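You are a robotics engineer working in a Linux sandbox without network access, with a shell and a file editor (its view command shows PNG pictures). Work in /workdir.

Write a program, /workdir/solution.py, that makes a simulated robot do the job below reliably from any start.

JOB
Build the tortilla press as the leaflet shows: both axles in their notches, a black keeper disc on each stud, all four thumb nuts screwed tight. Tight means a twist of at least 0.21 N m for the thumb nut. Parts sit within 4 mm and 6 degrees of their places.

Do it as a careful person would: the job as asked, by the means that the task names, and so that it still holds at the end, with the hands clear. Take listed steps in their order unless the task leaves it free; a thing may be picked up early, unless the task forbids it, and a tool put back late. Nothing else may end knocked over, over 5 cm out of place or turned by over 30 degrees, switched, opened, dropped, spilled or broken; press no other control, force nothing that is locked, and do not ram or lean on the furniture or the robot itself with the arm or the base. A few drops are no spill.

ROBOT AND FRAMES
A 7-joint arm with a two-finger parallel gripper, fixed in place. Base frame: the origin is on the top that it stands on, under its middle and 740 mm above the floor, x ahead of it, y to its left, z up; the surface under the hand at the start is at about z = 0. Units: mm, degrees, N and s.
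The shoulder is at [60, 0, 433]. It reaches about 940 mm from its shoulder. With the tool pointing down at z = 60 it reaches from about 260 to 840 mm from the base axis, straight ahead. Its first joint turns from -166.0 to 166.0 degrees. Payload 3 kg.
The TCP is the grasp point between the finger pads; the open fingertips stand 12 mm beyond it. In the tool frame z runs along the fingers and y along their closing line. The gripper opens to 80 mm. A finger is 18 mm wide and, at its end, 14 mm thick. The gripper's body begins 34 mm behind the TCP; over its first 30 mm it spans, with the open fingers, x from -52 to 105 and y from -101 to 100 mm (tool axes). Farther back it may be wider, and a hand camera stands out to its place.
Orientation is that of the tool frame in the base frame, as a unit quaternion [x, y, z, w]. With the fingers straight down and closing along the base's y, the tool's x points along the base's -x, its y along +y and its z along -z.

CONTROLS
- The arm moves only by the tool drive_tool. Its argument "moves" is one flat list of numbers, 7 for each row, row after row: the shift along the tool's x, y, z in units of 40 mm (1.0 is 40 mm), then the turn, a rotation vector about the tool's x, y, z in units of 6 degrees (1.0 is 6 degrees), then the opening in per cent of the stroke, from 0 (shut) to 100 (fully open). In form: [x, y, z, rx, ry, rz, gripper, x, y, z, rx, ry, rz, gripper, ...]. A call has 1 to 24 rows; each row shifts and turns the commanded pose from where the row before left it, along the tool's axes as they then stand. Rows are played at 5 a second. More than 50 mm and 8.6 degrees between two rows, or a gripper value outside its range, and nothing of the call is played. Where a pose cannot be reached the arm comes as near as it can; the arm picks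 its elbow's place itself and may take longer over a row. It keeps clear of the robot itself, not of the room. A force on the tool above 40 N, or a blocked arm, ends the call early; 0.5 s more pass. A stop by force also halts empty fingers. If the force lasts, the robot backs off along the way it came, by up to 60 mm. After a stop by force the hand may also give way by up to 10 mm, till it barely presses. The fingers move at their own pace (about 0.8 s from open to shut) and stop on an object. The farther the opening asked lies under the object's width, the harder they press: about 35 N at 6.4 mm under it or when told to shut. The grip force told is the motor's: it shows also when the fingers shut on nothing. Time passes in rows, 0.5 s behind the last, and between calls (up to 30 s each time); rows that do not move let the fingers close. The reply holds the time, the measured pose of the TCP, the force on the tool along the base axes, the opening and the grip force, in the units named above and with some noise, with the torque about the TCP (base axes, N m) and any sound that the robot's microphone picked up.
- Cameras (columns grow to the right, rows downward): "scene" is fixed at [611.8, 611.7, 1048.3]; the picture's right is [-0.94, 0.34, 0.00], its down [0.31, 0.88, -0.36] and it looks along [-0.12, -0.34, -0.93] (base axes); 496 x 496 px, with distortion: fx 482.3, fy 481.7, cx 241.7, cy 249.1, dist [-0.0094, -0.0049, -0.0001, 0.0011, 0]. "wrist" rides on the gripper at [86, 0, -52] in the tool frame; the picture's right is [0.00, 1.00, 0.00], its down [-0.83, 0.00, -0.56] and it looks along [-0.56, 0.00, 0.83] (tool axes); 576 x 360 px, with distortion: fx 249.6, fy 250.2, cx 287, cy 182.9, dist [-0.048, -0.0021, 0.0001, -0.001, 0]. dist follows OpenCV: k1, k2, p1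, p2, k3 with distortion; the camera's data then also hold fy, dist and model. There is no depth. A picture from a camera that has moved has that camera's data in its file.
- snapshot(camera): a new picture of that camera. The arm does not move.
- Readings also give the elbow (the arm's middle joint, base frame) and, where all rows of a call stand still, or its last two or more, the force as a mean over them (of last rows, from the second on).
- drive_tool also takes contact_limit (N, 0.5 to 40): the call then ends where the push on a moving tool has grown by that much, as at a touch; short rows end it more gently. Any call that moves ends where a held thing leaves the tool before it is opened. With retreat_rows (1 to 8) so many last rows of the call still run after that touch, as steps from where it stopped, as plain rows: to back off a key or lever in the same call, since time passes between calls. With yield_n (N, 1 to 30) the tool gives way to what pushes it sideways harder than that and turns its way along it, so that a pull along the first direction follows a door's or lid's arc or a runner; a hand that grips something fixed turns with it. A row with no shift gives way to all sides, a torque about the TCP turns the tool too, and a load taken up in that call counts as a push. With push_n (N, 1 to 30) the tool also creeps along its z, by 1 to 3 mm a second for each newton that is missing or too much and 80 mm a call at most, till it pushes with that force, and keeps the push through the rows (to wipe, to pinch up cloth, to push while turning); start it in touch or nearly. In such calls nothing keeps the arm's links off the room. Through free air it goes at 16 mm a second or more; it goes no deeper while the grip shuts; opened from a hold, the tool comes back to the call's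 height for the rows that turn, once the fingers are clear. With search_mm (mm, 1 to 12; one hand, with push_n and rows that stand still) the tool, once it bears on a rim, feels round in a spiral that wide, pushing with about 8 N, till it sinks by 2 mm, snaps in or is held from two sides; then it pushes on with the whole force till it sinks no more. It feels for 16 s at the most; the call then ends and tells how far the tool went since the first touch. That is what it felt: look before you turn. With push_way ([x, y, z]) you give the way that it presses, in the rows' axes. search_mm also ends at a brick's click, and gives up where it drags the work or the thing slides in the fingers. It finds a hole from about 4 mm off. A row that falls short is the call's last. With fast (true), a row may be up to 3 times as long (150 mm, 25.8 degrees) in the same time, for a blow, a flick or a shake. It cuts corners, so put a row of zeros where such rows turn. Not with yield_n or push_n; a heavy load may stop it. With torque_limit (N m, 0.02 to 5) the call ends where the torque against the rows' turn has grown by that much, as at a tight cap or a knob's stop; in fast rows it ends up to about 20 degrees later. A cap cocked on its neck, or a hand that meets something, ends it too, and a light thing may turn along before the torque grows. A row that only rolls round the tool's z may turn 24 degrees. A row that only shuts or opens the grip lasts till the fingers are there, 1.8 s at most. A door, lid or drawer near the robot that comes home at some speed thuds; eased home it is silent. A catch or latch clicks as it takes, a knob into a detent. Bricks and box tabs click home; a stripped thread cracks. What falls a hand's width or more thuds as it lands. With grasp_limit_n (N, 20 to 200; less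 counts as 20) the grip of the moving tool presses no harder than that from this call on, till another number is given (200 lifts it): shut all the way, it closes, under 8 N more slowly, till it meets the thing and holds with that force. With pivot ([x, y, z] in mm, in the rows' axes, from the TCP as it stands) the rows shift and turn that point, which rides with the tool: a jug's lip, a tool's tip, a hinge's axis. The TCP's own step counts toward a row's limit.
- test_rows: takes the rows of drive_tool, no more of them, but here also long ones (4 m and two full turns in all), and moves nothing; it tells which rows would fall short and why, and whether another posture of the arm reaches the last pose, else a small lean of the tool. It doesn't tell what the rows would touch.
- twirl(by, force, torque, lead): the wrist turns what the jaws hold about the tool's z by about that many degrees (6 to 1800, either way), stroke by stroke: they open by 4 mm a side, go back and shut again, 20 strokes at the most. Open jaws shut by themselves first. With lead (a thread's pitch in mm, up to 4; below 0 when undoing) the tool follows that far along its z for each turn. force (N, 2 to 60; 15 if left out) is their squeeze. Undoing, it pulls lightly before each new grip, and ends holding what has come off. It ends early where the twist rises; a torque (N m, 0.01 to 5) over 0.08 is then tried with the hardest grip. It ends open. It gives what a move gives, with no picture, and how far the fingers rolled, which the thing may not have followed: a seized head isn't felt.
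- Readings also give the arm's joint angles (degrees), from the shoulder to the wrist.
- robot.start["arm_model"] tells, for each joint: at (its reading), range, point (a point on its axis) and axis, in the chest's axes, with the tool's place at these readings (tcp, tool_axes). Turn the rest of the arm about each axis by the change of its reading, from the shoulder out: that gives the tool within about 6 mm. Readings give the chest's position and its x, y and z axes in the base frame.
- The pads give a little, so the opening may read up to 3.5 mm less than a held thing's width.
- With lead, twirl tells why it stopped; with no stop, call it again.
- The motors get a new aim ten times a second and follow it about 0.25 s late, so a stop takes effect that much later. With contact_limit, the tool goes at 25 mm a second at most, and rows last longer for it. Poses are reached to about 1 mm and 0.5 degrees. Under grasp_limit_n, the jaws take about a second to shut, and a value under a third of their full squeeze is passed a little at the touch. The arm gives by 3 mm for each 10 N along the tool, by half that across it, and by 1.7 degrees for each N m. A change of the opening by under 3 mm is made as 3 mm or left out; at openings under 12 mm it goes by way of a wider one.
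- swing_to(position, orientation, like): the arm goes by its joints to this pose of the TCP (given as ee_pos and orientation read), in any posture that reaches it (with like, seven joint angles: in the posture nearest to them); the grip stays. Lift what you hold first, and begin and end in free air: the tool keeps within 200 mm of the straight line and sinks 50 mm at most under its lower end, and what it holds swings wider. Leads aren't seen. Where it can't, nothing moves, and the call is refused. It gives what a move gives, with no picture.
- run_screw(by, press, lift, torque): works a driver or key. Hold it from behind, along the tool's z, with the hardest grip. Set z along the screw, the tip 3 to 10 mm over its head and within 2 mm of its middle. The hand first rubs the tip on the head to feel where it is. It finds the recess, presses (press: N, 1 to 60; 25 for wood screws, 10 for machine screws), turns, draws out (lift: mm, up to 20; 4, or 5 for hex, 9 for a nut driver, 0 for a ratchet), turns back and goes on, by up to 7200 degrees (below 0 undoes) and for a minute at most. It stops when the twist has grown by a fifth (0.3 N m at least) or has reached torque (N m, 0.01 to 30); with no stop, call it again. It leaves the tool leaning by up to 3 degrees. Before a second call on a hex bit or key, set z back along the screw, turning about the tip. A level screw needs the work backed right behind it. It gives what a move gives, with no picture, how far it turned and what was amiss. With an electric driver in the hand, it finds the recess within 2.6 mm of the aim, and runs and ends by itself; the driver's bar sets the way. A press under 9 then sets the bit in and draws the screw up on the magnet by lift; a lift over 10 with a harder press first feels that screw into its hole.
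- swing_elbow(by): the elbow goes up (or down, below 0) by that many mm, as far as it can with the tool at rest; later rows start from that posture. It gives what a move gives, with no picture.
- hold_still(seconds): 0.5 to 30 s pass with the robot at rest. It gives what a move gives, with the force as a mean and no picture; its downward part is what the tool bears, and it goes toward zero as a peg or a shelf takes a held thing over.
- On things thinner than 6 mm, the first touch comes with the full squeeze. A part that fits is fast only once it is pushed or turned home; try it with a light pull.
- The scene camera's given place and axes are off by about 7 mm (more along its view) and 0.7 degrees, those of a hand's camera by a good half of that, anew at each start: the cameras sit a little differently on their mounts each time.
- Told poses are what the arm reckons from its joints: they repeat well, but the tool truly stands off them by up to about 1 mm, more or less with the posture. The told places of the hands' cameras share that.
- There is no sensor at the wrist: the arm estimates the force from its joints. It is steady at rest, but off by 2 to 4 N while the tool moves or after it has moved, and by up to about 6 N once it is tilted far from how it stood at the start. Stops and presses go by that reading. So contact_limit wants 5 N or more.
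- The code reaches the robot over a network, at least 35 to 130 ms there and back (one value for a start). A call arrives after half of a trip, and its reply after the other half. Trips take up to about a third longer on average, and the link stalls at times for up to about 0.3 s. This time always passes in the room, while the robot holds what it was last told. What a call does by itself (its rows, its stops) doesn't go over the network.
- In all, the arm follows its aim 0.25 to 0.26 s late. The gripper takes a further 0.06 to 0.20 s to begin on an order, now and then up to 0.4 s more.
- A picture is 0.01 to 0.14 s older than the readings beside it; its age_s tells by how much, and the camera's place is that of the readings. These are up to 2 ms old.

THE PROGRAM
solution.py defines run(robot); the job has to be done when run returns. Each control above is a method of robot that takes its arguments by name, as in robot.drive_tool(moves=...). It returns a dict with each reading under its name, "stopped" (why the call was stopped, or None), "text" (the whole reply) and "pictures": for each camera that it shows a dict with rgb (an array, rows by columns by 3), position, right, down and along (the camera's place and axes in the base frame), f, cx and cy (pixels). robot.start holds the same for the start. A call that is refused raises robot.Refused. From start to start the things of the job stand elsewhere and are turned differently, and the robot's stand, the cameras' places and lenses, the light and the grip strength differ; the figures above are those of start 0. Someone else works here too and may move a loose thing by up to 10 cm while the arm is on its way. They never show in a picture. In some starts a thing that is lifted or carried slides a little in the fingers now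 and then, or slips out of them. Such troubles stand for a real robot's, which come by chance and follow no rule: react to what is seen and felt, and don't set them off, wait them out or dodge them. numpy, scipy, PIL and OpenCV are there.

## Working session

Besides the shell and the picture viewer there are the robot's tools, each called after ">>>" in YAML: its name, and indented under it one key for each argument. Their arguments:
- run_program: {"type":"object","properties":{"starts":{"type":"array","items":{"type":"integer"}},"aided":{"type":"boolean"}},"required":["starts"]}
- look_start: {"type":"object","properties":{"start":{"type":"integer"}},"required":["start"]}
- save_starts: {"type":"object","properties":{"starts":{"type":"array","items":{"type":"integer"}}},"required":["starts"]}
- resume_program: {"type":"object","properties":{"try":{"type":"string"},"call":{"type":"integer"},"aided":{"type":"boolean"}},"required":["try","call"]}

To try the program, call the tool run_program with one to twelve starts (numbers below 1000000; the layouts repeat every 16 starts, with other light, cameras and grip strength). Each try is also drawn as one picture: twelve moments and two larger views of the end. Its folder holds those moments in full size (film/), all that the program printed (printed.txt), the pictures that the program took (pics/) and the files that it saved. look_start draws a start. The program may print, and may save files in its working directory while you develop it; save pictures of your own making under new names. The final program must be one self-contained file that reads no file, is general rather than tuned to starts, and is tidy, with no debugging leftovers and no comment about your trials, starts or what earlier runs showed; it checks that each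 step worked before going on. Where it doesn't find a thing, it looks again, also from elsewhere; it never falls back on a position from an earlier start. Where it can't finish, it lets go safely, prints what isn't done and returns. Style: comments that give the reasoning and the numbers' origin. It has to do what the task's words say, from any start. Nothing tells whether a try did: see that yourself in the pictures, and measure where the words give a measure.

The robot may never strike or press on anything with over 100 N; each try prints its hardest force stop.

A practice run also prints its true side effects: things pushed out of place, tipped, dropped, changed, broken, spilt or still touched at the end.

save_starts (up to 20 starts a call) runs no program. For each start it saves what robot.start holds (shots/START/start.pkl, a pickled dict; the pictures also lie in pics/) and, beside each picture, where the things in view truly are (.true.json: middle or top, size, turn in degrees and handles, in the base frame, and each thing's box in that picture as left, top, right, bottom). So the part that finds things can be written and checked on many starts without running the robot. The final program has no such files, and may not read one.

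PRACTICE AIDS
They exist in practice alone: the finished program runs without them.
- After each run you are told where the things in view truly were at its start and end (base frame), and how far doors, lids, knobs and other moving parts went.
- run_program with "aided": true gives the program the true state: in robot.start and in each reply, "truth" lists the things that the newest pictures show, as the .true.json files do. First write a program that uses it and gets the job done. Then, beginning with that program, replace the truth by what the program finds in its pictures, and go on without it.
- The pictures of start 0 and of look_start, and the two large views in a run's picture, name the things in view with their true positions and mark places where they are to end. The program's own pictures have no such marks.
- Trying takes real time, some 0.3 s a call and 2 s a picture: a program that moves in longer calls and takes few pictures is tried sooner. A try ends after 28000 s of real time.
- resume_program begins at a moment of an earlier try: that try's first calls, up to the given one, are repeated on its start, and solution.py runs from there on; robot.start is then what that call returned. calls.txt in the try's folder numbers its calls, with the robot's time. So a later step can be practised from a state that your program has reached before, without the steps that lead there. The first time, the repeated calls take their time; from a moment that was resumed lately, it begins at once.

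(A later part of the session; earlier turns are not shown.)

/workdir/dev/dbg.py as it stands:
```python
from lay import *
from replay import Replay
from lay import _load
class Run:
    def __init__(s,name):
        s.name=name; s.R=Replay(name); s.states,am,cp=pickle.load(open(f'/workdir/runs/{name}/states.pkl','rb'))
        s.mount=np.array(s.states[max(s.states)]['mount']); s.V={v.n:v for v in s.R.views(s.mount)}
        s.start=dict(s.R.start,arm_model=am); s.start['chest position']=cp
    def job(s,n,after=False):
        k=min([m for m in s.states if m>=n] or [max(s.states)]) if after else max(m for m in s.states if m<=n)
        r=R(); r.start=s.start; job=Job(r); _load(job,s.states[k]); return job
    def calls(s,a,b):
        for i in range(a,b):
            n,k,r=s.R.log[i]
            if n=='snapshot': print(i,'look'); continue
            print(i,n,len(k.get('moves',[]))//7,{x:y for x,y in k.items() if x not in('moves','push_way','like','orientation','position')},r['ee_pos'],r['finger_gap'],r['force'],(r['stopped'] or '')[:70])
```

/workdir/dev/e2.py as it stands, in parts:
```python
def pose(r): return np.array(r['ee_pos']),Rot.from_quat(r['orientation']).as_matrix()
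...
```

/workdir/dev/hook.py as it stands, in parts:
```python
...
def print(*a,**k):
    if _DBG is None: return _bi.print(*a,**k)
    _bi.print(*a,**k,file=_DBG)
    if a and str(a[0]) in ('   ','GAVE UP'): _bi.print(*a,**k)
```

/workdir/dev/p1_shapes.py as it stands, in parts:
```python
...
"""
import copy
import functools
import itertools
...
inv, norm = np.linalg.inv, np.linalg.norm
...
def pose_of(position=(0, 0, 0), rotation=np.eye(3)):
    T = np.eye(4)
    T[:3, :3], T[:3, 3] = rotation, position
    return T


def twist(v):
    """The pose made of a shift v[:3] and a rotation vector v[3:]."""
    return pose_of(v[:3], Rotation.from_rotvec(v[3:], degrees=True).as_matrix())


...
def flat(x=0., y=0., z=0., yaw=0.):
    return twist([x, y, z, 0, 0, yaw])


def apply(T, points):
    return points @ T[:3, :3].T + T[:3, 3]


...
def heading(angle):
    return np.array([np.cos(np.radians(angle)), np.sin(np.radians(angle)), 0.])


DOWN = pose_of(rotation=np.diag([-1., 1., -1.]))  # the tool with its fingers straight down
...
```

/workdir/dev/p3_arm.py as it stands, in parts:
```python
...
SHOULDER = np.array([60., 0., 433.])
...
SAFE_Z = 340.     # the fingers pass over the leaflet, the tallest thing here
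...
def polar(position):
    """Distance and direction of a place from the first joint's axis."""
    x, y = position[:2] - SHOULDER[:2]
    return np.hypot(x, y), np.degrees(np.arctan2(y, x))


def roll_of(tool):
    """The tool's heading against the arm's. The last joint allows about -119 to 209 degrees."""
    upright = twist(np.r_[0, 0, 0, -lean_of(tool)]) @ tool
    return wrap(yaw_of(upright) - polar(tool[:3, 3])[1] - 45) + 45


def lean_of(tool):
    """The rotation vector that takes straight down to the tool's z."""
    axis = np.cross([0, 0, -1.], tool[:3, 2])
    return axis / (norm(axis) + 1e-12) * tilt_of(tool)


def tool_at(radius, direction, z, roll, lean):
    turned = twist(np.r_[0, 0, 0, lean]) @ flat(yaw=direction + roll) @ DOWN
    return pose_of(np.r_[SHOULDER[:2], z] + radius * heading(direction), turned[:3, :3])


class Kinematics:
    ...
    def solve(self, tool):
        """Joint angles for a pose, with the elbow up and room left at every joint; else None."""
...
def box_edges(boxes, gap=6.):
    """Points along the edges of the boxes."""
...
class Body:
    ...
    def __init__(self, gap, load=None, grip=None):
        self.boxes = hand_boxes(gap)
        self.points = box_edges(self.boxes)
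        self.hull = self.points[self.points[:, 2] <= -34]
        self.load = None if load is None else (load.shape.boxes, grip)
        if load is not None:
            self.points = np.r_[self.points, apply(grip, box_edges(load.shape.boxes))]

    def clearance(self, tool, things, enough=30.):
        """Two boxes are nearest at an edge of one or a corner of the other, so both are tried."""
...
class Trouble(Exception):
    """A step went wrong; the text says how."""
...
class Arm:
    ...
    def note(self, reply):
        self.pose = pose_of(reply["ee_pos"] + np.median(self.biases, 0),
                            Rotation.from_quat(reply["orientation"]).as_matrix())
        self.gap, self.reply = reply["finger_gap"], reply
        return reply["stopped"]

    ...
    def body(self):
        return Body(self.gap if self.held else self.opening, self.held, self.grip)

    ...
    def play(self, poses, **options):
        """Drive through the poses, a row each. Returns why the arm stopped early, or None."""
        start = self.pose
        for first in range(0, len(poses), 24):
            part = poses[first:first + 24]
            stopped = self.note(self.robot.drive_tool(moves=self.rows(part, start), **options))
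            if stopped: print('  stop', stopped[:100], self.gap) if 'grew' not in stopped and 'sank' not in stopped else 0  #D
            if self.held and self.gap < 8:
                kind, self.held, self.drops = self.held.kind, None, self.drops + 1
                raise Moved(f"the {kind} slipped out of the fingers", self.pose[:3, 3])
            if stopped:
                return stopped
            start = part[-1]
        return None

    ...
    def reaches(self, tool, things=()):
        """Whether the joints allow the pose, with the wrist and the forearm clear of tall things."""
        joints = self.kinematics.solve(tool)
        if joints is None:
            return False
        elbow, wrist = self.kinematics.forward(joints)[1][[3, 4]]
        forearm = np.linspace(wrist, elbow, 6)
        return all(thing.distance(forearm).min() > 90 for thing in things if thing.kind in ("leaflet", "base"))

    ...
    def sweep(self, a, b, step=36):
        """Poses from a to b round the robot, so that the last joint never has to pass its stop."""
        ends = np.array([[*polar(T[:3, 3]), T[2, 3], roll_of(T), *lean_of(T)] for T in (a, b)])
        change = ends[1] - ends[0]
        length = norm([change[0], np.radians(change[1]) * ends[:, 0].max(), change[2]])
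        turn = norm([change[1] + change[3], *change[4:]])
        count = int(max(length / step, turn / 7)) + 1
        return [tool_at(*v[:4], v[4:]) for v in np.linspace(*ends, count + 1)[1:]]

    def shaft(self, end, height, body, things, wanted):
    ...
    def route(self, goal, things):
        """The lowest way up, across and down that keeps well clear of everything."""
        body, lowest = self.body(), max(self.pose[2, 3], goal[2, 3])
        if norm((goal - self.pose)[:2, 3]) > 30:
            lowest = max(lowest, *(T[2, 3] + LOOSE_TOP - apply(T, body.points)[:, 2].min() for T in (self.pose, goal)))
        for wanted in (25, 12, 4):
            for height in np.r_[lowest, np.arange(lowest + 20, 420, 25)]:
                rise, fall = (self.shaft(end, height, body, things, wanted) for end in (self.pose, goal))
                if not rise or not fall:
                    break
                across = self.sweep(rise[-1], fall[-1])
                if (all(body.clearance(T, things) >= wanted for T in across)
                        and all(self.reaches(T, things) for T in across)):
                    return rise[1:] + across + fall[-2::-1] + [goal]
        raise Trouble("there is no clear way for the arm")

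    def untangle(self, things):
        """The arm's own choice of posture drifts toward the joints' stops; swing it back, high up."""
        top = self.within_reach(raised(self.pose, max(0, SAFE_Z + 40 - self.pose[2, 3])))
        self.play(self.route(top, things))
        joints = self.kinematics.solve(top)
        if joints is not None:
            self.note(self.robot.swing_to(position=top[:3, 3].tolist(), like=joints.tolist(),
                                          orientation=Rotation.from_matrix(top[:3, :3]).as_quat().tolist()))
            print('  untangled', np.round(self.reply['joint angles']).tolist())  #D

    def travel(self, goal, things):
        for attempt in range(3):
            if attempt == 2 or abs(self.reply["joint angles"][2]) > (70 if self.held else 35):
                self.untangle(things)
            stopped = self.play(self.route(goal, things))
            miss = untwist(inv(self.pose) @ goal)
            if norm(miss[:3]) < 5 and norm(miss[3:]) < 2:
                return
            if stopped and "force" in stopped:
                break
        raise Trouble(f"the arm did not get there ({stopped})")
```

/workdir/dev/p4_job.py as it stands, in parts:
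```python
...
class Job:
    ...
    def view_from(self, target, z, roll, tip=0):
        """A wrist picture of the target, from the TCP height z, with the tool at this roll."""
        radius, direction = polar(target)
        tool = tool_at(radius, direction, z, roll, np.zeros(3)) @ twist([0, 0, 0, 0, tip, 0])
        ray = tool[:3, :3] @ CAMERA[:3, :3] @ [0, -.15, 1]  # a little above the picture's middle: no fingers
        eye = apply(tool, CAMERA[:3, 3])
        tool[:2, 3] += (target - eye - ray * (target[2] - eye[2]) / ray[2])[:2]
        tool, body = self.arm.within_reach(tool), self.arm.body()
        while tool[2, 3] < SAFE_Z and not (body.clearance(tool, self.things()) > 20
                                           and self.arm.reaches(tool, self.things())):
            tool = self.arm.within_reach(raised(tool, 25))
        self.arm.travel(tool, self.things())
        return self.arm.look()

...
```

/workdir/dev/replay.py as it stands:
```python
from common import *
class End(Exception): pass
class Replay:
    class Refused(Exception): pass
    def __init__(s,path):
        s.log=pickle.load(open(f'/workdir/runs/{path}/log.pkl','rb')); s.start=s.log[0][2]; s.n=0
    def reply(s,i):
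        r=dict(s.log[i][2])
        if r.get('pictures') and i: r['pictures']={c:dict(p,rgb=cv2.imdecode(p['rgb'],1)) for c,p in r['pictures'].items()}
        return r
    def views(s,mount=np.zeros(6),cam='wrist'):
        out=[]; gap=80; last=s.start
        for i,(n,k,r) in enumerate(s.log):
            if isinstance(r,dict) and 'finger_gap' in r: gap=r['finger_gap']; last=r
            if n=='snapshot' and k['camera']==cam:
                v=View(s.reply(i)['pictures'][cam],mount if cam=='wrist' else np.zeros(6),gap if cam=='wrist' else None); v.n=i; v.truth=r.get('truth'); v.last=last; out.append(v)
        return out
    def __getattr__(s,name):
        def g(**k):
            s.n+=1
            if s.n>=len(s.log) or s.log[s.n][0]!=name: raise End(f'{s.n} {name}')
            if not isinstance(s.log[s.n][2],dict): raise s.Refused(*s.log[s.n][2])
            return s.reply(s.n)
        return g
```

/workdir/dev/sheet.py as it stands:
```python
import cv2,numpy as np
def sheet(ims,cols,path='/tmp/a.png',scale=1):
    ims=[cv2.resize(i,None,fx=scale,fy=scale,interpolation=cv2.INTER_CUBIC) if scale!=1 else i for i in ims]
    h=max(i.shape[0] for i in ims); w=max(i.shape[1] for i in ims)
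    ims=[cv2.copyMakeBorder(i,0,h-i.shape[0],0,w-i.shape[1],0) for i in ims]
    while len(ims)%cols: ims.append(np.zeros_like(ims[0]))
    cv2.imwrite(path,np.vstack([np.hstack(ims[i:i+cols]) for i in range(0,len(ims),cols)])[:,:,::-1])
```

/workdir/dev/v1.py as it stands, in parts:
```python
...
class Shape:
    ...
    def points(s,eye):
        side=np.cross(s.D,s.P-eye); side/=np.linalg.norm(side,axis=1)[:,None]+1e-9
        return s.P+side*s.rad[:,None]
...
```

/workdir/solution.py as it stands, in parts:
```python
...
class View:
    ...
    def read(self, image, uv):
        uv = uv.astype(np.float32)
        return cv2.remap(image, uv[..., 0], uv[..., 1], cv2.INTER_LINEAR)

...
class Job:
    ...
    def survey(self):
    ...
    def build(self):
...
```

```bash
cd /workdir/runs; for s in 16 19 24 25 28; do echo "== $s"; sed -n '/press lever/,/keeper disc on short stud 1/p' 020_start$s/debug.txt | cut -c1-130 | grep -v "untangled\|stop stopped\|  base"; done; echo; grep -h " grip \[" 020_*/debug.txt 019*/debug.txt | python -c "
import sys,re,ast
for l in sys.stdin:
    v=ast.literal_eval(l[l.index('grip')+5:l.rindex(']')+1])
    if max(map(abs,v))>3.5: print(l.strip()[-70:])
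" | head -50
```

```text
== 16
[139] press lever
[139]   plan lever cost 6.8 open 35 [-50.0, 0.0, 14.0, 0.0, 0.0, 0.0] [0.0, 0.0, 0.0]
  take [120.7, 277.0, 4.0] -89.8 score 0.89 last 0.86 tilt 0.0
  gap 24.6 43.0 [-0.7, -0.2, -0.4, 0.1, -0.1, 0.1]
  grip [-0.9, -0.1, 1.5, 0.2, 0.9, 0.1] 0.84 1 24.6
  grip [0.2, 0.5, -0.6, -0.2, -0.3, -0.5] 0.86 1 24.6
  grip [-0.0, 0.0, -0.1, 0.0, -0.2, 0.0] 0.86 1 24.6
[159]   lowered [-0.3, -0.6, 1.5, 0.2, -1.1, 0.3] h -1.5 [1.6, 1.0, 2.2]
  placed [1.7, -2.1, 4.2, 0.8, -8.1, -0.0] 0.79
    the lever does not sit in its place
[165]   plan lever cost 9.6 open 35 [30.0, 0.0, 14.0, 0.0, 0.0, 180.0] [0.0, 0.0, 0.0]
  take [515.5, 268.0, 83.0] -179.2 score 0.69 last 0.69 tilt 8.7
  gap 24.6 42.7 [0.5, -0.3, -1.0, 0.0, 0.2, -0.0]
  grip [-0.4, -0.2, 0.1, -0.1, 1.4, 0.4] 0.67 1 24.6
  grip [0.2, -0.1, -1.4, 0.2, 1.4, -0.7] 0.63 33 24.6
  grip [-0.1, 0.3, 0.8, 0.0, -1.4, 0.4] 0.65 2 24.6
  grip [0.0, 0.0, -0.1, -0.0, -0.1, -0.0] 0.62 1 24.6
  lowered [-0.3, 0.2, 1.3, 0.1, 0.3, 0.1] h -1.3 [0.3, 0.1, 0.7]
  placed [0.0, -0.7, 0.3, 0.2, -0.3, 0.4] 0.83
[191] keeper disc on short stud 1
== 19
[168] press lever
[168]   plan lever cost 6.8 open 35 [-50.0, 0.0, 14.0, 0.0, 0.0, 0.0] [0.0, 0.0, 0.0]
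  take [118.7, 324.5, 3.9] -89.7 score 0.80 last 0.89 tilt 0.0
  gap 24.8 20.1 [1.0, -0.4, -0.7, -0.1, 0.2, 0.3]
  grip [-1.0, -0.3, 1.7, 0.1, 1.0, 0.1] 0.88 1 24.8
  grip [-0.1, 0.6, 0.4, -0.2, 0.7, -0.5] 0.83 1 24.8
  grip [0.0, -0.0, -0.3, 0.1, -0.4, 0.0] 0.79 1 24.8
  grip [0.0, 0.0, 0.0, -0.0, 0.1, -0.0] 0.82 1 24.8
[195]   lowered [-0.4, 0.2, 1.9, 0.3, 0.0, -0.1] h -1.9 [2.0, 0.9, 3.7]
  placed [1.5, -1.4, 4.3, -1.1, -7.7, -0.0] 0.75
    the lever does not sit in its place
[200]   plan lever cost 8.5 open 35 [30.0, 0.0, 14.0, 0.0, 0.0, 180.0] [0.0, 0.0, 0.0]
  take [527.7, 330.8, 84.6] 178.5 score 0.69 last 0.70 tilt 10.5
  gap 24.8 20.0 [0.7, -0.2, 0.4, -0.2, -0.2, 0.1]
  grip [-0.3, -0.3, 2.6, -0.5, 0.8, 0.1] 0.67 1 24.8
  grip [0.1, 0.3, -0.1, 0.5, -1.5, 0.1] 0.63 1 24.8
  grip [0.1, -0.1, -0.6, 0.0, 0.5, -0.2] 0.68 1 24.8
  grip [-0.0, -0.1, 0.2, -0.1, 0.2, 0.0] 0.64 1 24.8
[223]   lowered [-0.3, -0.0, 2.1, 0.0, 0.5, -0.3] h -2.1 [1.8, 1.9, 1.8]
  placed [0.3, -0.5, 0.1, 0.5, -0.1, 0.4] 0.86
[229] keeper disc on short stud 1
== 24
[152] press lever
[152]   plan lever cost 6.4 open 35 [-50.0, 0.0, 14.0, 0.0, 0.0, 0.0] [0.0, 0.0, 0.0]
  take [71.0, 327.0, 4.1] -90.0 score 0.93 last 0.94 tilt 0.0
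  gap 24.6 43.9 [0.6, 0.2, -0.3, 0.2, 0.3, 0.0]
  grip [-0.6, -0.0, 2.2, 0.1, 1.7, 0.1] 0.80 1 24.6
  grip [0.4, 0.1, -1.9, -0.1, -2.2, -0.1] 0.82 1 24.6
  grip [-0.1, 0.0, 0.0, 0.0, -0.1, 0.1] 0.85 1 24.6
  lowered [-0.1, 0.6, -0.5, -0.1, -0.6, 0.1] h 0.5 [0.2, 0.1, 1.0]
  placed [-0.6, 1.3, -0.1, 0.8, 0.2, -0.0] 0.89
[171] keeper disc on short stud 1
== 25
[147] press lever
[147]   plan lever cost 7.0 open 35 [-50.0, 0.0, 14.0, 0.0, 0.0, 0.0] [0.0, 0.0, 0.0]
  take [118.9, 276.5, 4.0] -90.0 score 0.80 last 0.84 tilt 0.0
  gap 24.8 32.3 [-0.0, -0.0, -0.0, -0.3, -0.0, 0.1]
  grip [-0.7, -0.3, 1.1, 0.2, 1.3, 0.4] 0.85 1 24.8
  grip [0.2, 0.4, -1.3, -0.1, -1.6, -0.3] 0.84 1 24.8
  grip [0.0, -0.0, -0.1, -0.0, -0.1, -0.0] 0.86 1 24.8
  lowered [-0.6, 0.0, -0.3, -0.2, -0.1, 0.1] h 0.3 [-0.7, -0.5, 2.0]
  placed [-1.1, 0.0, 0.3, -0.2, 0.3, -0.2] 0.82
[172] keeper disc on short stud 1
== 28
[149] press lever
[149]   plan lever cost 6.9 open 35 [-50.0, 0.0, 14.0, 0.0, 0.0, 0.0] [0.0, 0.0, 0.0]
  take [70.4, 328.4, 3.9] -89.9 score 0.92 last 0.91 tilt 0.0
  gap 24.8 27.5 [0.2, -0.3, -0.3, -0.1, 0.0, 0.2]
  grip [-0.8, -0.1, 1.3, 0.1, 0.7, -0.1] 0.78 1 24.8
  grip [-0.0, 0.4, 0.3, -0.1, 0.4, -0.3] 0.84 1 24.8
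  grip [0.0, -0.1, -0.3, 0.0, -0.2, 0.1] 0.84 1 24.8
  grip [0.0, -0.0, -0.0, 0.0, 0.1, -0.0] 0.83 1 24.8
[176]   lowered [-0.1, -0.1, 1.4, 0.0, 0.3, 0.1] h -1.4 [-2.1, -1.2, 3.8]
  placed [0.1, -0.1, -0.9, 0.1, -0.2, 0.0] 0.79
[182] keeper disc on short stud 1

grip [-9.6, -0.0, -6.7, 0.9, 29.2, -0.2] 0.70 28 39.1
grip [0.9, -0.6, -0.1, -4.0, -2.8, 4.6] 0.27 36 53.5
grip [0.2, -0.9, 0.7, -2.8, -0.5, 4.7] 0.42 36 53.2
[66]   grip [0.1, -0.9, 0.8, -2.7, -0.4, 4.7] 0.41 36 53.2
[67]   grip [-0.6, -0.9, 1.4, -3.6, -0.4, 4.2] 0.41 36 53.2
[68]   grip [-0.0, -0.9, 0.9, -2.7, -0.4, 4.8] 0.42 36 53.2
[69]   grip [-0.4, -0.9, 1.2, -3.1, -0.7, 4.5] 0.43 36 53.2
[70]   grip [0.3, -0.9, 0.7, -2.8, -0.3, 4.6] 0.39 36 53.2
[71]   grip [0.0, -0.9, 0.9, -2.7, -0.4, 4.8] 0.44 36 53.2
[72]   grip [0.3, -0.9, 0.7, -2.8, -0.2, 4.5] 0.39 36 53.2
[73]   grip [1.1, -1.0, 0.2, -3.1, 0.1, 4.0] 0.38 36 53.2
[74]   grip [0.2, -0.9, 0.8, -2.7, -0.1, 4.6] 0.39 36 53.2
[75]   grip [0.2, -0.9, 0.8, -2.8, -0.3, 4.6] 0.40 36 53.2
[76]   grip [0.4, -0.9, 0.6, -2.8, -0.1, 4.5] 0.40 36 53.2
[77]   grip [0.6, -0.9, 0.5, -2.9, -0.2, 4.4] 0.40 36 53.2
[78]   grip [0.1, -0.9, 0.8, -2.7, -0.3, 4.7] 0.42 36 53.2
[79]   grip [0.0, -0.9, 0.9, -2.7, -0.5, 4.8] 0.42 36 53.2
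[80]   grip [0.0, -0.9, 0.9, -2.7, -0.5, 4.8] 0.42 36 53.2
[81]   grip [-0.5, -0.9, 1.3, -3.5, -0.4, 4.1] 0.40 36 53.2
[82]   grip [0.2, -0.9, 0.7, -2.8, -0.3, 4.6] 0.41 36 53.2
grip [-10.8, 0.1, -9.2, -1.0, 38.9, 0.2] 0.76 36 38.6
grip [5.4, -0.5, -3.3, -1.0, 1.1, -0.5] 0.28 36 53.4
[73]   grip [5.4, -0.4, -3.3, -1.0, 1.4, -0.5] 0.31 36 53.4
[74]   grip [5.2, -0.4, -3.1, -1.1, 1.7, -0.6] 0.31 36 53.4
[75]   grip [5.2, -0.3, -3.2, -1.1, 2.5, -0.4] 0.28 36 53.4
[76]   grip [5.4, -0.4, -3.3, -1.0, 1.5, -0.5] 0.30 36 53.4
[77]   grip [5.4, -0.4, -3.3, -1.0, 1.7, -0.5] 0.31 36 53.4
[78]   grip [5.7, -0.4, -3.5, -0.8, 1.0, -0.3] 0.31 36 53.4
[79]   grip [5.5, -0.4, -3.4, -0.9, 1.2, -0.4] 0.31 36 53.4
[80]   grip [5.3, -0.5, -3.2, -1.0, 1.3, -0.6] 0.28 36 53.4
[81]   grip [4.5, 0.2, -2.2, -1.4, 2.2, -0.7] 0.28 36 53.4
[82]   grip [5.3, -0.4, -3.2, -1.0, 1.2, -0.6] 0.29 36 53.4
[83]   grip [5.4, -0.4, -3.3, -0.9, 1.3, -0.5] 0.29 36 53.4
[84]   grip [5.4, -0.4, -3.3, -0.9, 1.2, -0.5] 0.29 36 53.4
[85]   grip [5.2, -0.5, -3.2, -1.0, 1.3, -0.6] 0.28 36 53.4
[86]   grip [5.6, -0.4, -3.5, -0.8, 0.9, -0.4] 0.29 36 53.4
[87]   grip [5.5, -0.5, -3.4, -0.9, 1.3, -0.4] 0.29 36 53.4
[88]   grip [5.5, -0.4, -3.4, -0.9, 1.1, -0.5] 0.30 36 53.4
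[89]   grip [5.4, -0.5, -3.3, -0.9, 1.6, -0.4] 0.29 36 53.4
grip [0.0, -0.2, 4.8, -0.0, 0.9, -0.0] 0.74 1 37.7
grip [1.3, -0.1, 3.1, 0.1, -4.6, 0.0] 0.57 36 37.9
grip [1.4, -0.0, 0.7, 0.0, -5.3, 0.1] 0.61 36 37.9
grip [-10.3, -0.1, -3.7, -0.0, 23.2, 0.7] 0.65 29 31.8
grip [1.4, 0.3, -0.1, -0.1, 4.3, -0.0] 0.19 0.34 25.6
grip [-0.3, 0.0, 4.7, -2.4, 2.9, -0.6] 0.32 0.52 25.6
grip [-2.0, 0.3, 4.3, 2.1, 6.1, 0.4] 0.44 0.78 25.6
grip [2.0, -0.0, -5.8, 0.0, -0.2, 0.1] 0.27 0.39 25.6
grip [3.0, -0.3, -3.5, 3.1, -8.3, 0.8] 0.26 0.35 25.6
grip [-0.5, 0.6, 5.5, 0.7, -3.9, 1.1] 0.33 0.42 25.9
grip [-3.5, -0.6, 6.2, -0.9, 7.0, 0.1] 0.41 0.73 25.9
```

```bash
cd /workdir/runs; grep -n -B2 -A1 "another grasp" 020_start28/debug.txt 020_start25/debug.txt 020_start16/debug.txt 020_start19/debug.txt 020_start24/debug.txt| cut -c1-150 | head -70; grep -B8 -A3 "held so that" 020_start25/debug.txt | cut -c1-150; cat ../dev/h2.py ../dev/f1.py
```

```text
020_start28/debug.txt-17-[59] top plate
020_start28/debug.txt-18-[59]   plan plate cost 11.7 open 38 [8.0, 0.0, 39.0, -24.0, -24.0, -88.0] [-5.0, 0.0, 0.0]
020_start28/debug.txt:19:    from near by, the plate calls for another grasp
020_start28/debug.txt-20-[61]   plan plate cost 13.3 open 36 [8.0, 0.0, 36.0, -31.0, 31.0, 86.0] [0.0, 0.0, 0.0]
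--
020_start28/debug.txt-24-    the fingers did not get round the plate
020_start28/debug.txt-25-[69]   plan plate cost 11.7 open 38 [8.0, 0.0, 39.0, -24.0, -24.0, -88.0] [-5.0, 0.0, 0.0]
020_start28/debug.txt:26:    from near by, the plate calls for another grasp
020_start28/debug.txt-27-[72]   plan plate cost 13.5 open 36 [8.0, 12.0, 36.0, -24.0, -24.0, -88.0] [0.0, -0.0, 0.0]
--
020_start28/debug.txt-130-[258] keeper disc on tall stud 2
020_start28/debug.txt-131-[258]   plan disc cost 26.8 open 50 [0.0, 0.0, 16.0, 0.0, -20.0, 0.0] [0.0, 0.0, 0.0]
020_start28/debug.txt:132:    from near by, the disc calls for another grasp
020_start28/debug.txt-133-[260]   plan disc cost 35.5 open 50 [0.0, 0.0, 16.0, 43.0, 6.0, -160.0] [-0.0, -0.0, 0.0]
020_start28/debug.txt:134:    from near by, the disc calls for another grasp
020_start28/debug.txt-135-[263]   plan disc cost 24.6 open 50 [0.0, 0.0, 18.0, -3.0, -20.0, -15.0] [0.0, -0.0, 0.0]
020_start28/debug.txt:136:    from near by, the disc calls for another grasp
020_start28/debug.txt-137-[266]   plan disc cost 35.2 open 50 [0.0, 0.0, 16.0, 43.0, 6.0, -160.0] [-0.0, -0.0, 0.0]
020_start28/debug.txt:138:    from near by, the disc calls for another grasp
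020_start28/debug.txt-139-[269]   plan disc cost 31.6 open 50 [0.0, 0.0, 16.0, -47.0, 0.0, 174.0] [0.0, 0.0, -0.0]
  lowered [-0.6, 0.0, -0.3, -0.2, -0.1, 0.1] h 0.3 [-0.7, -0.5, 2.0]
[170]   base [-0.5, 0.0, 0.2, -0.0, 0.1, -0.1] 0.54 0.54
  placed [-1.1, 0.0, 0.3, -0.2, 0.3, -0.2] 0.82
[172] keeper disc on short stud 1
[172]   plan disc cost 4.1 open 50 [0.0, 0.0, 13.0, 0.0, 0.0, 0.0] [0.0, 0.0, 0.0]
  take [296.5, 174.5, 4.1] -0.1 score 0.69 last 0.59 tilt 0.0
  gap 39.1 31.9 [0.2, 0.2, -0.0, 0.1, -0.1, 0.2]
  grip [-9.6, -0.0, -6.7, 0.9, 29.2, -0.2] 0.70 28 39.1
    the disc is held so that it can't be put in place
[182]   grip [0.4, 0.2, -0.2, -0.0, 0.1, 0.0] 0.68 1 39.1
  stop stopped in row 9: the force on the tool changed by as much as was asked; the commanded pose now lies 39.1
  plan disc cost 4.1 open 50 [0.0, 0.0, 13.0, 0.0, 0.0, 0.0] [0.0, 0.0, 0.0]
from dbg import *
for s in (20,22,23):
    U=Run(f'020_start{s}'); n=max(U.states); 
    ks=sorted(U.states); n=max(k for k in ks if k<len(U.R.log)-3); job=U.job(n); a=job.arm
    r=[x[2] for x in U.R.log[:n+1] if isinstance(x[2],dict) and 'ee_pos' in x[2]][-1]; a.note(r)
    print(s,n,'at',a.pose[:3,3],round(roll_of(a.pose)),lean_of(a.pose),np.round(r['joint angles']))
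    if a.held: goal=raised(min([sp@inv(a.grip) for sp in job.free_spots(a.held)],key=lambda g:job.goal_cost(g,a.gap+2,0)),40)
    else:
        p=job.plan_for([t for t in job.loose if t.kind=='post'],job.places[3]); a.opening=p.opening; goal=a.within_reach(p.tool()@flat(z=-75))
    print(' goal',goal[:3,3],round(roll_of(goal)),lean_of(goal),a.reaches(goal))
    body=a.body(); T=job.things()
    for h in (max(a.pose[2,3],goal[2,3])+1,260,340):
        ends=[a.shaft(e,h,body,T,4) for e in (a.pose,goal)]
        if all(ends):
            ac=a.sweep(ends[0][-1],ends[1][-1]); print('  ',round(h),[(round(body.clearance(P,T)),int(a.reaches(P,T)),round(roll_of(P))) for P in ac if body.clearance(P,T)<4 or not a.reaches(P,T)][:4])
        else: print('  ',round(h),[bool(e) for e in ends])
from lay import *
_mark=lambda j:0
for s in map(int,sys.argv[1:]):
    job=layout(s); out=[]; t0=time.time()
    for t in job.loose:
        if tilt_of(t.pose)<5 or t.kind=='lever': t.pose=flat(*t.position[:2],job.floor(t.position[None])[0],yaw_of(t.pose))
    def desc(p):
        c=Body(p.opening).clearance(p.tool(),job.things(p.thing))
        return f'{p.thing.kind}{p.cost:.0f}'+(f'(c{c:.0f})' if c<6 else '')+''.join(f'{n}{v:.0f}' for n,v in zip('tsw',(tilt_of(p.grasp.pose),*untwist(inv(p.grasp.pose)@p.grasp.coming)[[3,5]])) if abs(v)>1)+('L' if p.grasp.width>45 else '')
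    a=job.arm
    def grasp(p):
        out.append(desc(p)); job.loose.remove(p.thing); a.held=p.thing; a.grip=inv(p.grasp.pose); a.gap=p.grasp.width; a.pose=p.tool()
    def line(goal,*x,**k): a.pose=goal
    def aside():
        goals=[spot @ inv(a.grip) for spot in job.free_spots(a.held)]; g=min(goals, key=lambda goal: job.goal_cost(goal, a.gap + 2, 0))
        a.held.pose=g@a.grip; out.append(f'->{a.held.position[:2].round().astype(int).tolist()}'); job.loose.append(a.held); a.held=None
    job.grasp=grasp; a.line=line; a.fingers=lambda *x,**k:out.append('drag'); job.set_aside=aside
    job.clear_round_press(); out.append('|')
    for place in job.places:
        try: job.fetch(place)
        except Trouble as e: out.append(f'**{e}**')
        a.held=None; place.thing=Thing(place.kind,job.base.pose@place.poses[0])
    print(s,' '.join(out),'%.0fs'%(time.time()-t0),flush=True)
```

```bash
cd /workdir/dev; cat common.py; grep -h -B4 -A6 "38.9" ../runs/020_start2*/debug.txt | grep -B4 -A6 "grip \[-10.8" | cut -c1-140; grep -l "grip \[-10.8" ../runs/020*/debug.txt; python -c "
from dbg import *
U=Run('020_start25'); U.calls(174,192)"
```

```text
import sys,os,pickle,json,glob,time
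sys.path.insert(0,'/workdir/dev')
from sheet import *
open('/tmp/all.py','w').write(''.join(open(f).read() for f in sorted(glob.glob('/workdir/dev/p[0-9]_*.py'))))
exec(compile(open('/tmp/all.py').read(),'/tmp/all.py','exec'))
np.set_printoptions(suppress=True,precision=1,linewidth=160)
def truth(s):
    th=json.load(open(f'/workdir/shots/{s}/pics/000_scene.true.json'))['things']+json.load(open(f'/workdir/shots/{s}/pics/000_wrist.true.json'))['things']
    out=[]
    for t in th:
        k=t['name'].split()[-1]
        if k in SHAPES and not any(o.kind==k and norm(o.position[:2]-t['centre'][:2])<1 for o in out): out.append(Thing(k,flat(*t['centre'][:2],t['foot_top_z'][0],t['yaw'])))
    return out
def overlay(view,things,scale=1,mask=False,others=()):
    im=cv2.resize(view.rgb,None,fx=scale,fy=scale,interpolation=cv2.INTER_CUBIC)
    if mask:
        m=cv2.resize(view.free,None,fx=scale,fy=scale,interpolation=0); cv2.drawContours(im,cv2.findContours(m,cv2.RETR_LIST,1)[0],-1,(255,0,255),1)
    for t in things:
        i,uv,n,st=view.edges(t,[o for o in list(things)+list(others) if o is not t],1.5)
        p=view.project(apply(t.pose,t.shape.outline(apply(inv(t.pose),view.eye))[0][i]))
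        for u,q,w in zip(p,uv,st): cv2.circle(im,tuple(np.round((u+.5)*scale-.5).astype(int)),int(scale>2.5),(0,255,255) if w>.3 and norm(u-q)<.8 else (255,0,0),-1)
    return im
[42]   early disc [407.0, 241.0, -0.0] 44
  plan disc cost 6.4 open 50 [0.0, 0.0, 15.0, 8.0, 8.0, -90.0] [0.0, -0.0, 0.0]
  take [406.7, 240.4, 0.0] 0.3 score 0.70 last 0.72 tilt 0.0
  gap 38.6 33.7 [-0.3, 0.2, -0.3, 0.3, 0.2, 0.0]
  grip [-10.8, 0.1, -9.2, -1.0, 38.9, 0.2] 0.76 36 38.6
  stop stopped in row 6: the force on the tool changed by as much as was asked; the commanded pose now lies 38.6
[58] hinge yoke
[58]   plan yoke cost 14.3 open 67 [0.0, 58.0, 30.0, -16.0, 0.0, 179.0] [10.0, 0.0, -0.0]
  untangled [82.0, 12.0, -2.0, 108.0, -3.0, 89.0, -189.0]
  take [767.0, 256.7, 3.9] 88.7 score 0.84 last 0.84 tilt 0.0
  gap 53.4 34.4 [0.2, 0.6, -0.1, 0.3, 0.1, 0.0]
../runs/020_start27/debug.txt
174 drive_tool 6 {} [297.2, 174.3, 92.4] 49.8 [-0.1, 0.1, 1.3] 
175 look
176 drive_tool 9 {'contact_limit': 12} [296.3, 174.6, 33.1] 49.8 [0.7, 0.0, 0.6] 
177 look
178 drive_tool 1 {'contact_limit': 12} [296.9, 174.3, 33.1] 49.8 [0.9, -0.6, -0.3] 
179 drive_tool 7 {'contact_limit': 8} [296.9, 175.0, 17.3] 49.8 [-0.7, -0.2, -0.4] 
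180 drive_tool 2 {} [296.9, 174.9, 17.3] 39.1 [-0.8, -0.2, -0.4] 
181 drive_tool 6 {'contact_limit': 25} [296.6, 174.5, 42.1] 39.1 [-0.5, -0.9, -1.6] 
182 look
183 look
184 drive_tool 24 {} [800.5, 231.0, 47.1] 39.1 [0.9, -0.2, -0.7] 
185 drive_tool 9 {'contact_limit': 8} [801.0, 230.4, 21.7] 39.1 [0.8, 0.1, -0.6] stopped in row 9: the force on the tool changed by as much as was aske
186 drive_tool 2 {} [800.3, 230.7, 21.6] 47.1 [0.9, -0.1, -1.1] 
187 drive_tool 4 {} [787.5, 230.4, 43.6] 47.1 [1.0, -1.7, 0.5] 
188 drive_tool 24 {} [250.2, 317.7, 129.0] 50.1 [-0.5, -0.9, -0.2] 
189 drive_tool 2 {} [250.0, 317.4, 93.1] 50.1 [1.0, -0.5, 0.0] 
190 look
191 drive_tool 9 {'contact_limit': 12} [250.8, 317.5, 32.6] 50.1 [0.5, 0.7, -0.1] 
```

```bash
cd /workdir/dev; cat > k1.py <<'E'
from dbg import *
ims=[]
for run,n in (('020_start25',182),('020_start27',None)):
    U=Run(run)
    if n is None:
        U.calls(44,58); n=[k for k in U.V if k>48 and U.V[k].last['finger_gap']<40][0]
    v=U.V[n]; print(n)
    ims.append(cv2.resize(v.rgb[150:360,140:440],None,fx=2,fy=2))
sheet(ims,2)
E
python k1.py
```

```text
182
44 drive_tool 6 {} [407.8, 228.1, 88.4] 49.9 [0.2, 1.1, -0.4] 
45 look
46 drive_tool 9 {'contact_limit': 12} [407.1, 239.2, 28.8] 49.9 [0.4, 1.4, -1.2] 
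47 look
48 drive_tool 1 {'contact_limit': 12} [406.7, 238.4, 28.9] 49.9 [0.5, 1.0, -0.9] 
49 drive_tool 6 {'contact_limit': 8} [407.3, 240.7, 14.8] 49.9 [1.1, 0.7, -1.4] 
50 drive_tool 2 {} [407.4, 240.7, 14.8] 38.6 [1.0, 0.6, -1.1] 
51 drive_tool 6 {'contact_limit': 25} [407.2, 240.7, 39.7] 38.6 [1.0, 1.3, -1.3] 
52 look
53 drive_tool 24 {} [337.6, 352.1, 160.2] 38.6 [2.0, -0.2, -0.1] 
54 drive_tool 24 {} [208.0, 457.1, 160.4] 38.6 [-0.1, 1.7, -0.2] 
55 drive_tool 13 {} [155.7, 480.3, 44.2] 38.6 [-1.2, -0.6, -0.5] 
56 drive_tool 8 {'contact_limit': 8} [155.3, 480.6, 27.8] 38.6 [0.1, 1.1, 0.6] stopped in row 6: the force on the tool changed by as much as was aske
57 drive_tool 2 {} [155.3, 480.6, 27.7] 46.8 [0.3, 1.4, -0.2] 
52
```

View /tmp/a.png

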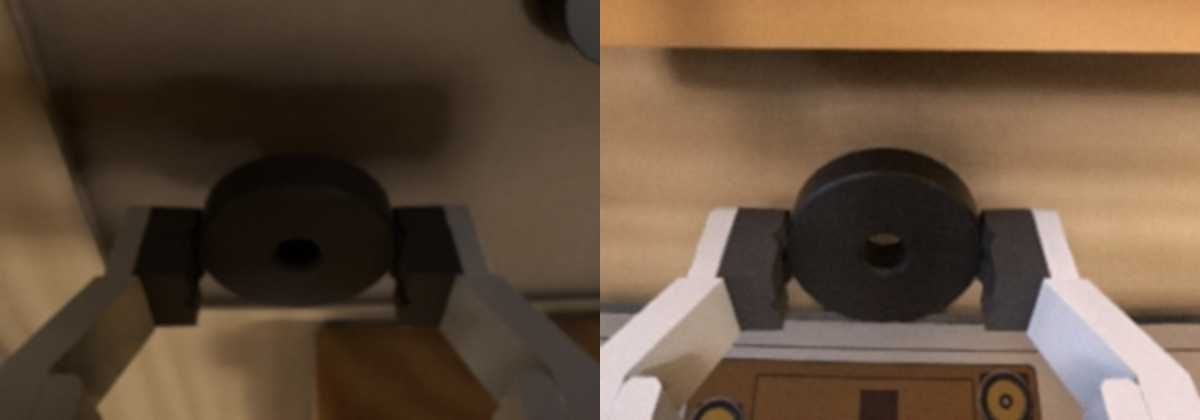

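```bash
cd /workdir/dev; cat > k2.py <<'E'
import sys,pickle,os,io,contextlib,numpy as np,cv2
from replay import Replay,End
os.chdir('/tmp')
for run in sys.argv[1:]:
    G={}; exec(open(f'/workdir/runs/{run}/solution.py').read().split('\n_STATE=')[0],G)
    G['_mark']=lambda j:0; G['print']=lambda *a,**k:0
    R=Replay(run); data=[]; old=G['Job'].measure_grip
    def mg(self,view):
        a=self.arm; d=dict(n=R.n,kind=a.held.kind,grip=a.grip.copy(),squared=a.squared.copy(),mount=a.mount.copy(),pose=a.pose.copy(),gap=a.gap,id=id(a.held))
        r=old(self,view); d.update(after=a.grip.copy(),score=a.held.score); data.append(d); return r
    G['Job'].measure_grip=mg
    try:
        job=G['Job'](R); job.survey(); job.build()
    except BaseException as e: print(run,type(e),str(e)[:60])
    print(run,len(data),R.n,len(R.log),flush=True)
    pickle.dump(data,open(f'/workdir/dev/grips_{run}.pkl','wb'))
E
(python k2.py 020_start16 020_start19 020_start24 020_start25 020_start26 020_start27 > /tmp/k2a.txt 2>&1 &); (python k2.py 020_start28 020_start29 020_start30 020_start20 020_start22 020_start23 > /tmp/k2b.txt 2>&1 &) ; sleep 5; python lay.py >/dev/null 2>&1; echo ok
```

```text
ok
```

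View /tmp/a.png

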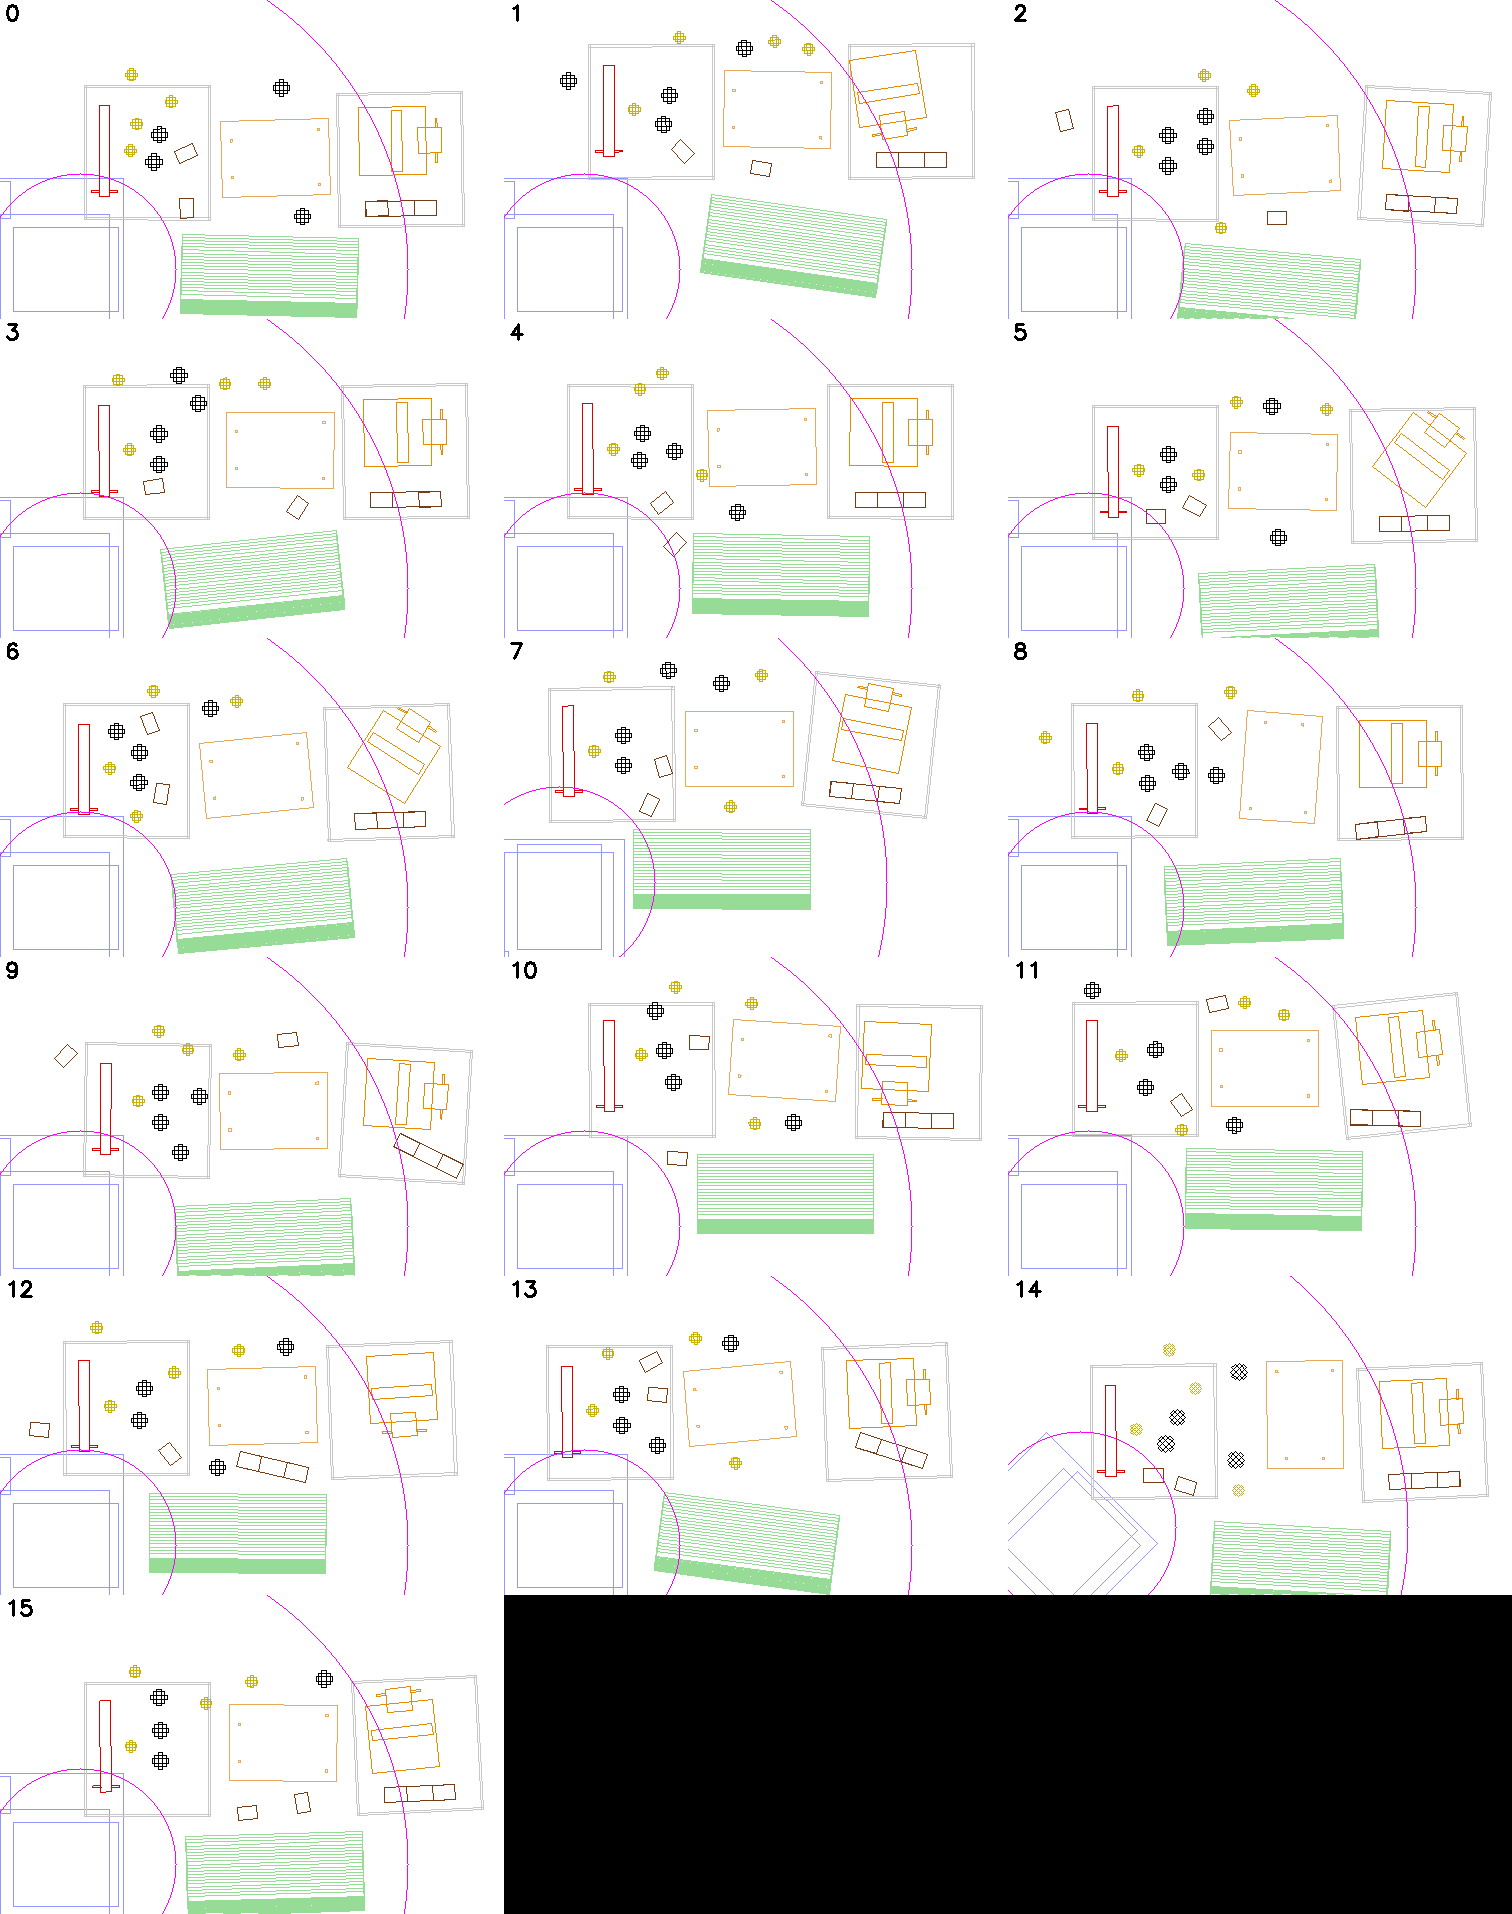

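```bash
cd /workdir/dev; cat /tmp/k2a.txt /tmp/k2b.txt; cp -r . ../dev_020 2>/dev/null; python - <<'E'
import re
def sub(f,a,b,n=1):
    s=open(f).read(); assert s.count(a)==n,(f,a,s.count(a)); open(f,'w').write(s.replace(a,b))
f='p3_arm.py'
sub(f,'''def tool_at(radius, direction, z, roll, lean):
    turned = twist(np.r_[0, 0, 0, lean]) @ flat(yaw=direction + roll) @ DOWN
    return pose_of(np.r_[SHOULDER[:2], z] + radius * heading(direction), turned[:3, :3])
''','''def tool_at(radius, direction, z, roll, *lean):
    turned = twist([0, 0, 0, *(lean or (0, 0, 0))]) @ flat(yaw=direction + roll) @ DOWN
    return pose_of(np.r_[SHOULDER[:2], z] + radius * heading(direction), turned[:3, :3])


def coordinates(tool):
    """The reverse of tool_at()."""
    return np.array([*polar(tool[:3, 3]), tool[2, 3], roll_of(tool), *lean_of(tool)])
''')
sub(f,'''        self.hull = self.points[self.points[:, 2] <= -34]
        self.load = None if load is None else (load.shape.boxes, grip)
        if load is not None:
            self.points = np.r_[self.points, apply(grip, box_edges(load.shape.boxes))]
''','''        self.hull = self.points[self.points[:, 2] <= -34]   # all but the fingers has to stay off the table
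        self.load = None if load is None else (load.shape.boxes, grip)
        if load is not None:
            carried = apply(grip, box_edges(load.shape.boxes))
            self.points, self.hull = np.r_[self.points, carried], np.r_[self.hull, carried]
''')
sub(f,'''            if self.held and self.gap < 8:
''','''            if stopped and "left the tool" in stopped:   # give the fingers time to shut on nothing
                self.note(self.robot.hold_still(seconds=.6))
            if self.held and self.gap < 8:
''')
sub(f,'''        joints = self.kinematics.solve(tool)
        if joints is None:
            return False
''','''        joints = self.kinematics.solve(tool) if -105 <= roll_of(tool) <= 195 else None
        if joints is None:
            return False
''')
sub(f,'''        ends = np.array([[*polar(T[:3, 3]), T[2, 3], roll_of(T), *lean_of(T)] for T in (a, b)])
''','''        ends = np.array([coordinates(a), coordinates(b)])
''')
sub(f,'''        return [tool_at(*v[:4], v[4:]) for v in np.linspace(*ends, count + 1)[1:]]
''','''        return [tool_at(*v) for v in np.linspace(*ends, count + 1)[1:]]
''')
sub(f,'''                    return rise[1:] + across + fall[-2::-1] + [goal]
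        raise Trouble("there is no clear way for the arm")
''','''                    return rise[1:] + across + fall[-2::-1] + [goal]
        return self.winding_route(goal, body, things)

    def winding_route(self, goal, body, things):
        """Where no plain way is clear, two trees of short steps grow from the ends till they meet."""
        scale = np.array([1, 8, 1, 2, 3, 3, 3])   # about the mm by which the hand's rim moves for each unit
        ends = np.array([coordinates(self.pose), coordinates(goal)])
        tight = np.array([body.clearance(T, things) for T in (self.pose, goal)]) - 1
        low, high = ends.min(0) - [60, 12, 0, 40, 20, 20, 0], ends.max(0) + [120, 12, 0, 40, 20, 20, 0]
        low[2], high[2] = high[2], max(high[2], SAFE_Z + 80)

        def free(v):   # more room is asked for, the farther from the ends
            away, tool = norm((v - ends) * scale, axis=1), tool_at(*v)
            return (body.clearance(tool, things) >= min(12, *(tight + away / 12))
                    and (away.min() < 30 or self.reaches(tool, things)))

        def steps(a, b):
            return list(np.linspace(a, b, int(norm((b - a) * scale) / 14) + 2)[1:])

        def grow(tree, target):
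            """A tree is a list of ways from its root. Returns the way that gets nearest the target."""
            way = tree[norm((np.array([way[-1] for way in tree]) - target) * scale, axis=1).argmin()]
            for v in itertools.takewhile(free, steps(way[-1], target)):
                way = way + [v]
                tree.append(way)
            return way

        trees, random = [[[end]] for end in ends], np.random.default_rng(0)
        for k in range(400):
            first = grow(trees[k % 2], random.uniform(low, high))
            second = grow(trees[1 - k % 2], first[-1])
            if np.allclose(first[-1], second[-1]):
                way = second + first[-2::-1] if k % 2 else first + second[-2::-1]
                for _ in range(25):   # cut the corners that can be cut
                    i, j = np.sort(random.choice(len(way), 2, replace=False))
                    if all(map(free, steps(way[i], way[j]))):
                        way = way[:i + 1] + steps(way[i], way[j]) + way[j + 1:]
                print('  winding', k, len(way))  #D
                return [tool_at(*v) for v in way[1:]] + [goal]
        raise Trouble("there is no clear way for the arm")
''')
sub(f,'''        if joints is not None:
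            self.note(self.robot.swing_to(position=top[:3, 3].tolist(), like=joints.tolist(),
                                          orientation=Rotation.from_matrix(top[:3, :3]).as_quat().tolist()))
            print('  untangled', np.round(self.reply['joint angles']).tolist())  #D
''','''        if joints is not None and self.pose[2, 3] > SAFE_Z:
            with contextlib.suppress(self.robot.Refused):   # nothing has moved then
                self.note(self.robot.swing_to(position=top[:3, 3].tolist(), like=joints.tolist(),
                                              orientation=Rotation.from_matrix(top[:3, :3]).as_quat().tolist()))
            print('  untangled', np.round(self.reply['joint angles']).tolist())  #D
''')
sub('p1_shapes.py','import copy\n','import contextlib\nimport copy\n')
sub('p4_job.py','tool_at(radius, direction, z, roll, np.zeros(3))','tool_at(radius, direction, z, roll)')
sub('p5_pick.py',', roll, np.zeros(3))',', roll)',2)
E
grep -n "tool_at" p*.py | cut -c1-170
```

```text
020_start16 48 531 534
020_start19 48 496 499
020_start24 41 433 436
020_start28 45 486 489
020_start29 <class 'TypeError'> 'NoneType' object is not subscriptable
020_start29 12 115 116
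p3_arm.py:27:def tool_at(radius, direction, z, roll, *lean):
p3_arm.py:33:    """The reverse of tool_at()."""
p3_arm.py:251:        return [tool_at(*v) for v in np.linspace(*ends, count + 1)[1:]]
p3_arm.py:291:            away, tool = norm((v - ends) * scale, axis=1), tool_at(*v)
p3_arm.py:317:                return [tool_at(*v) for v in way[1:]] + [goal]
p4_job.py:202:        tool = tool_at(radius, direction, z, roll) @ twist([0, 0, 0, 0, tip, 0])
p5_pick.py:323:            tool_at(*polar(place.thing.position), place.thing.position[2] + 16, roll), 40, 20) / 20, 0))
p5_pick.py:326:            return tool_at(*polar(place.thing.position), place.thing.position[2] + rise + 4 + FINGERTIP, roll)
```

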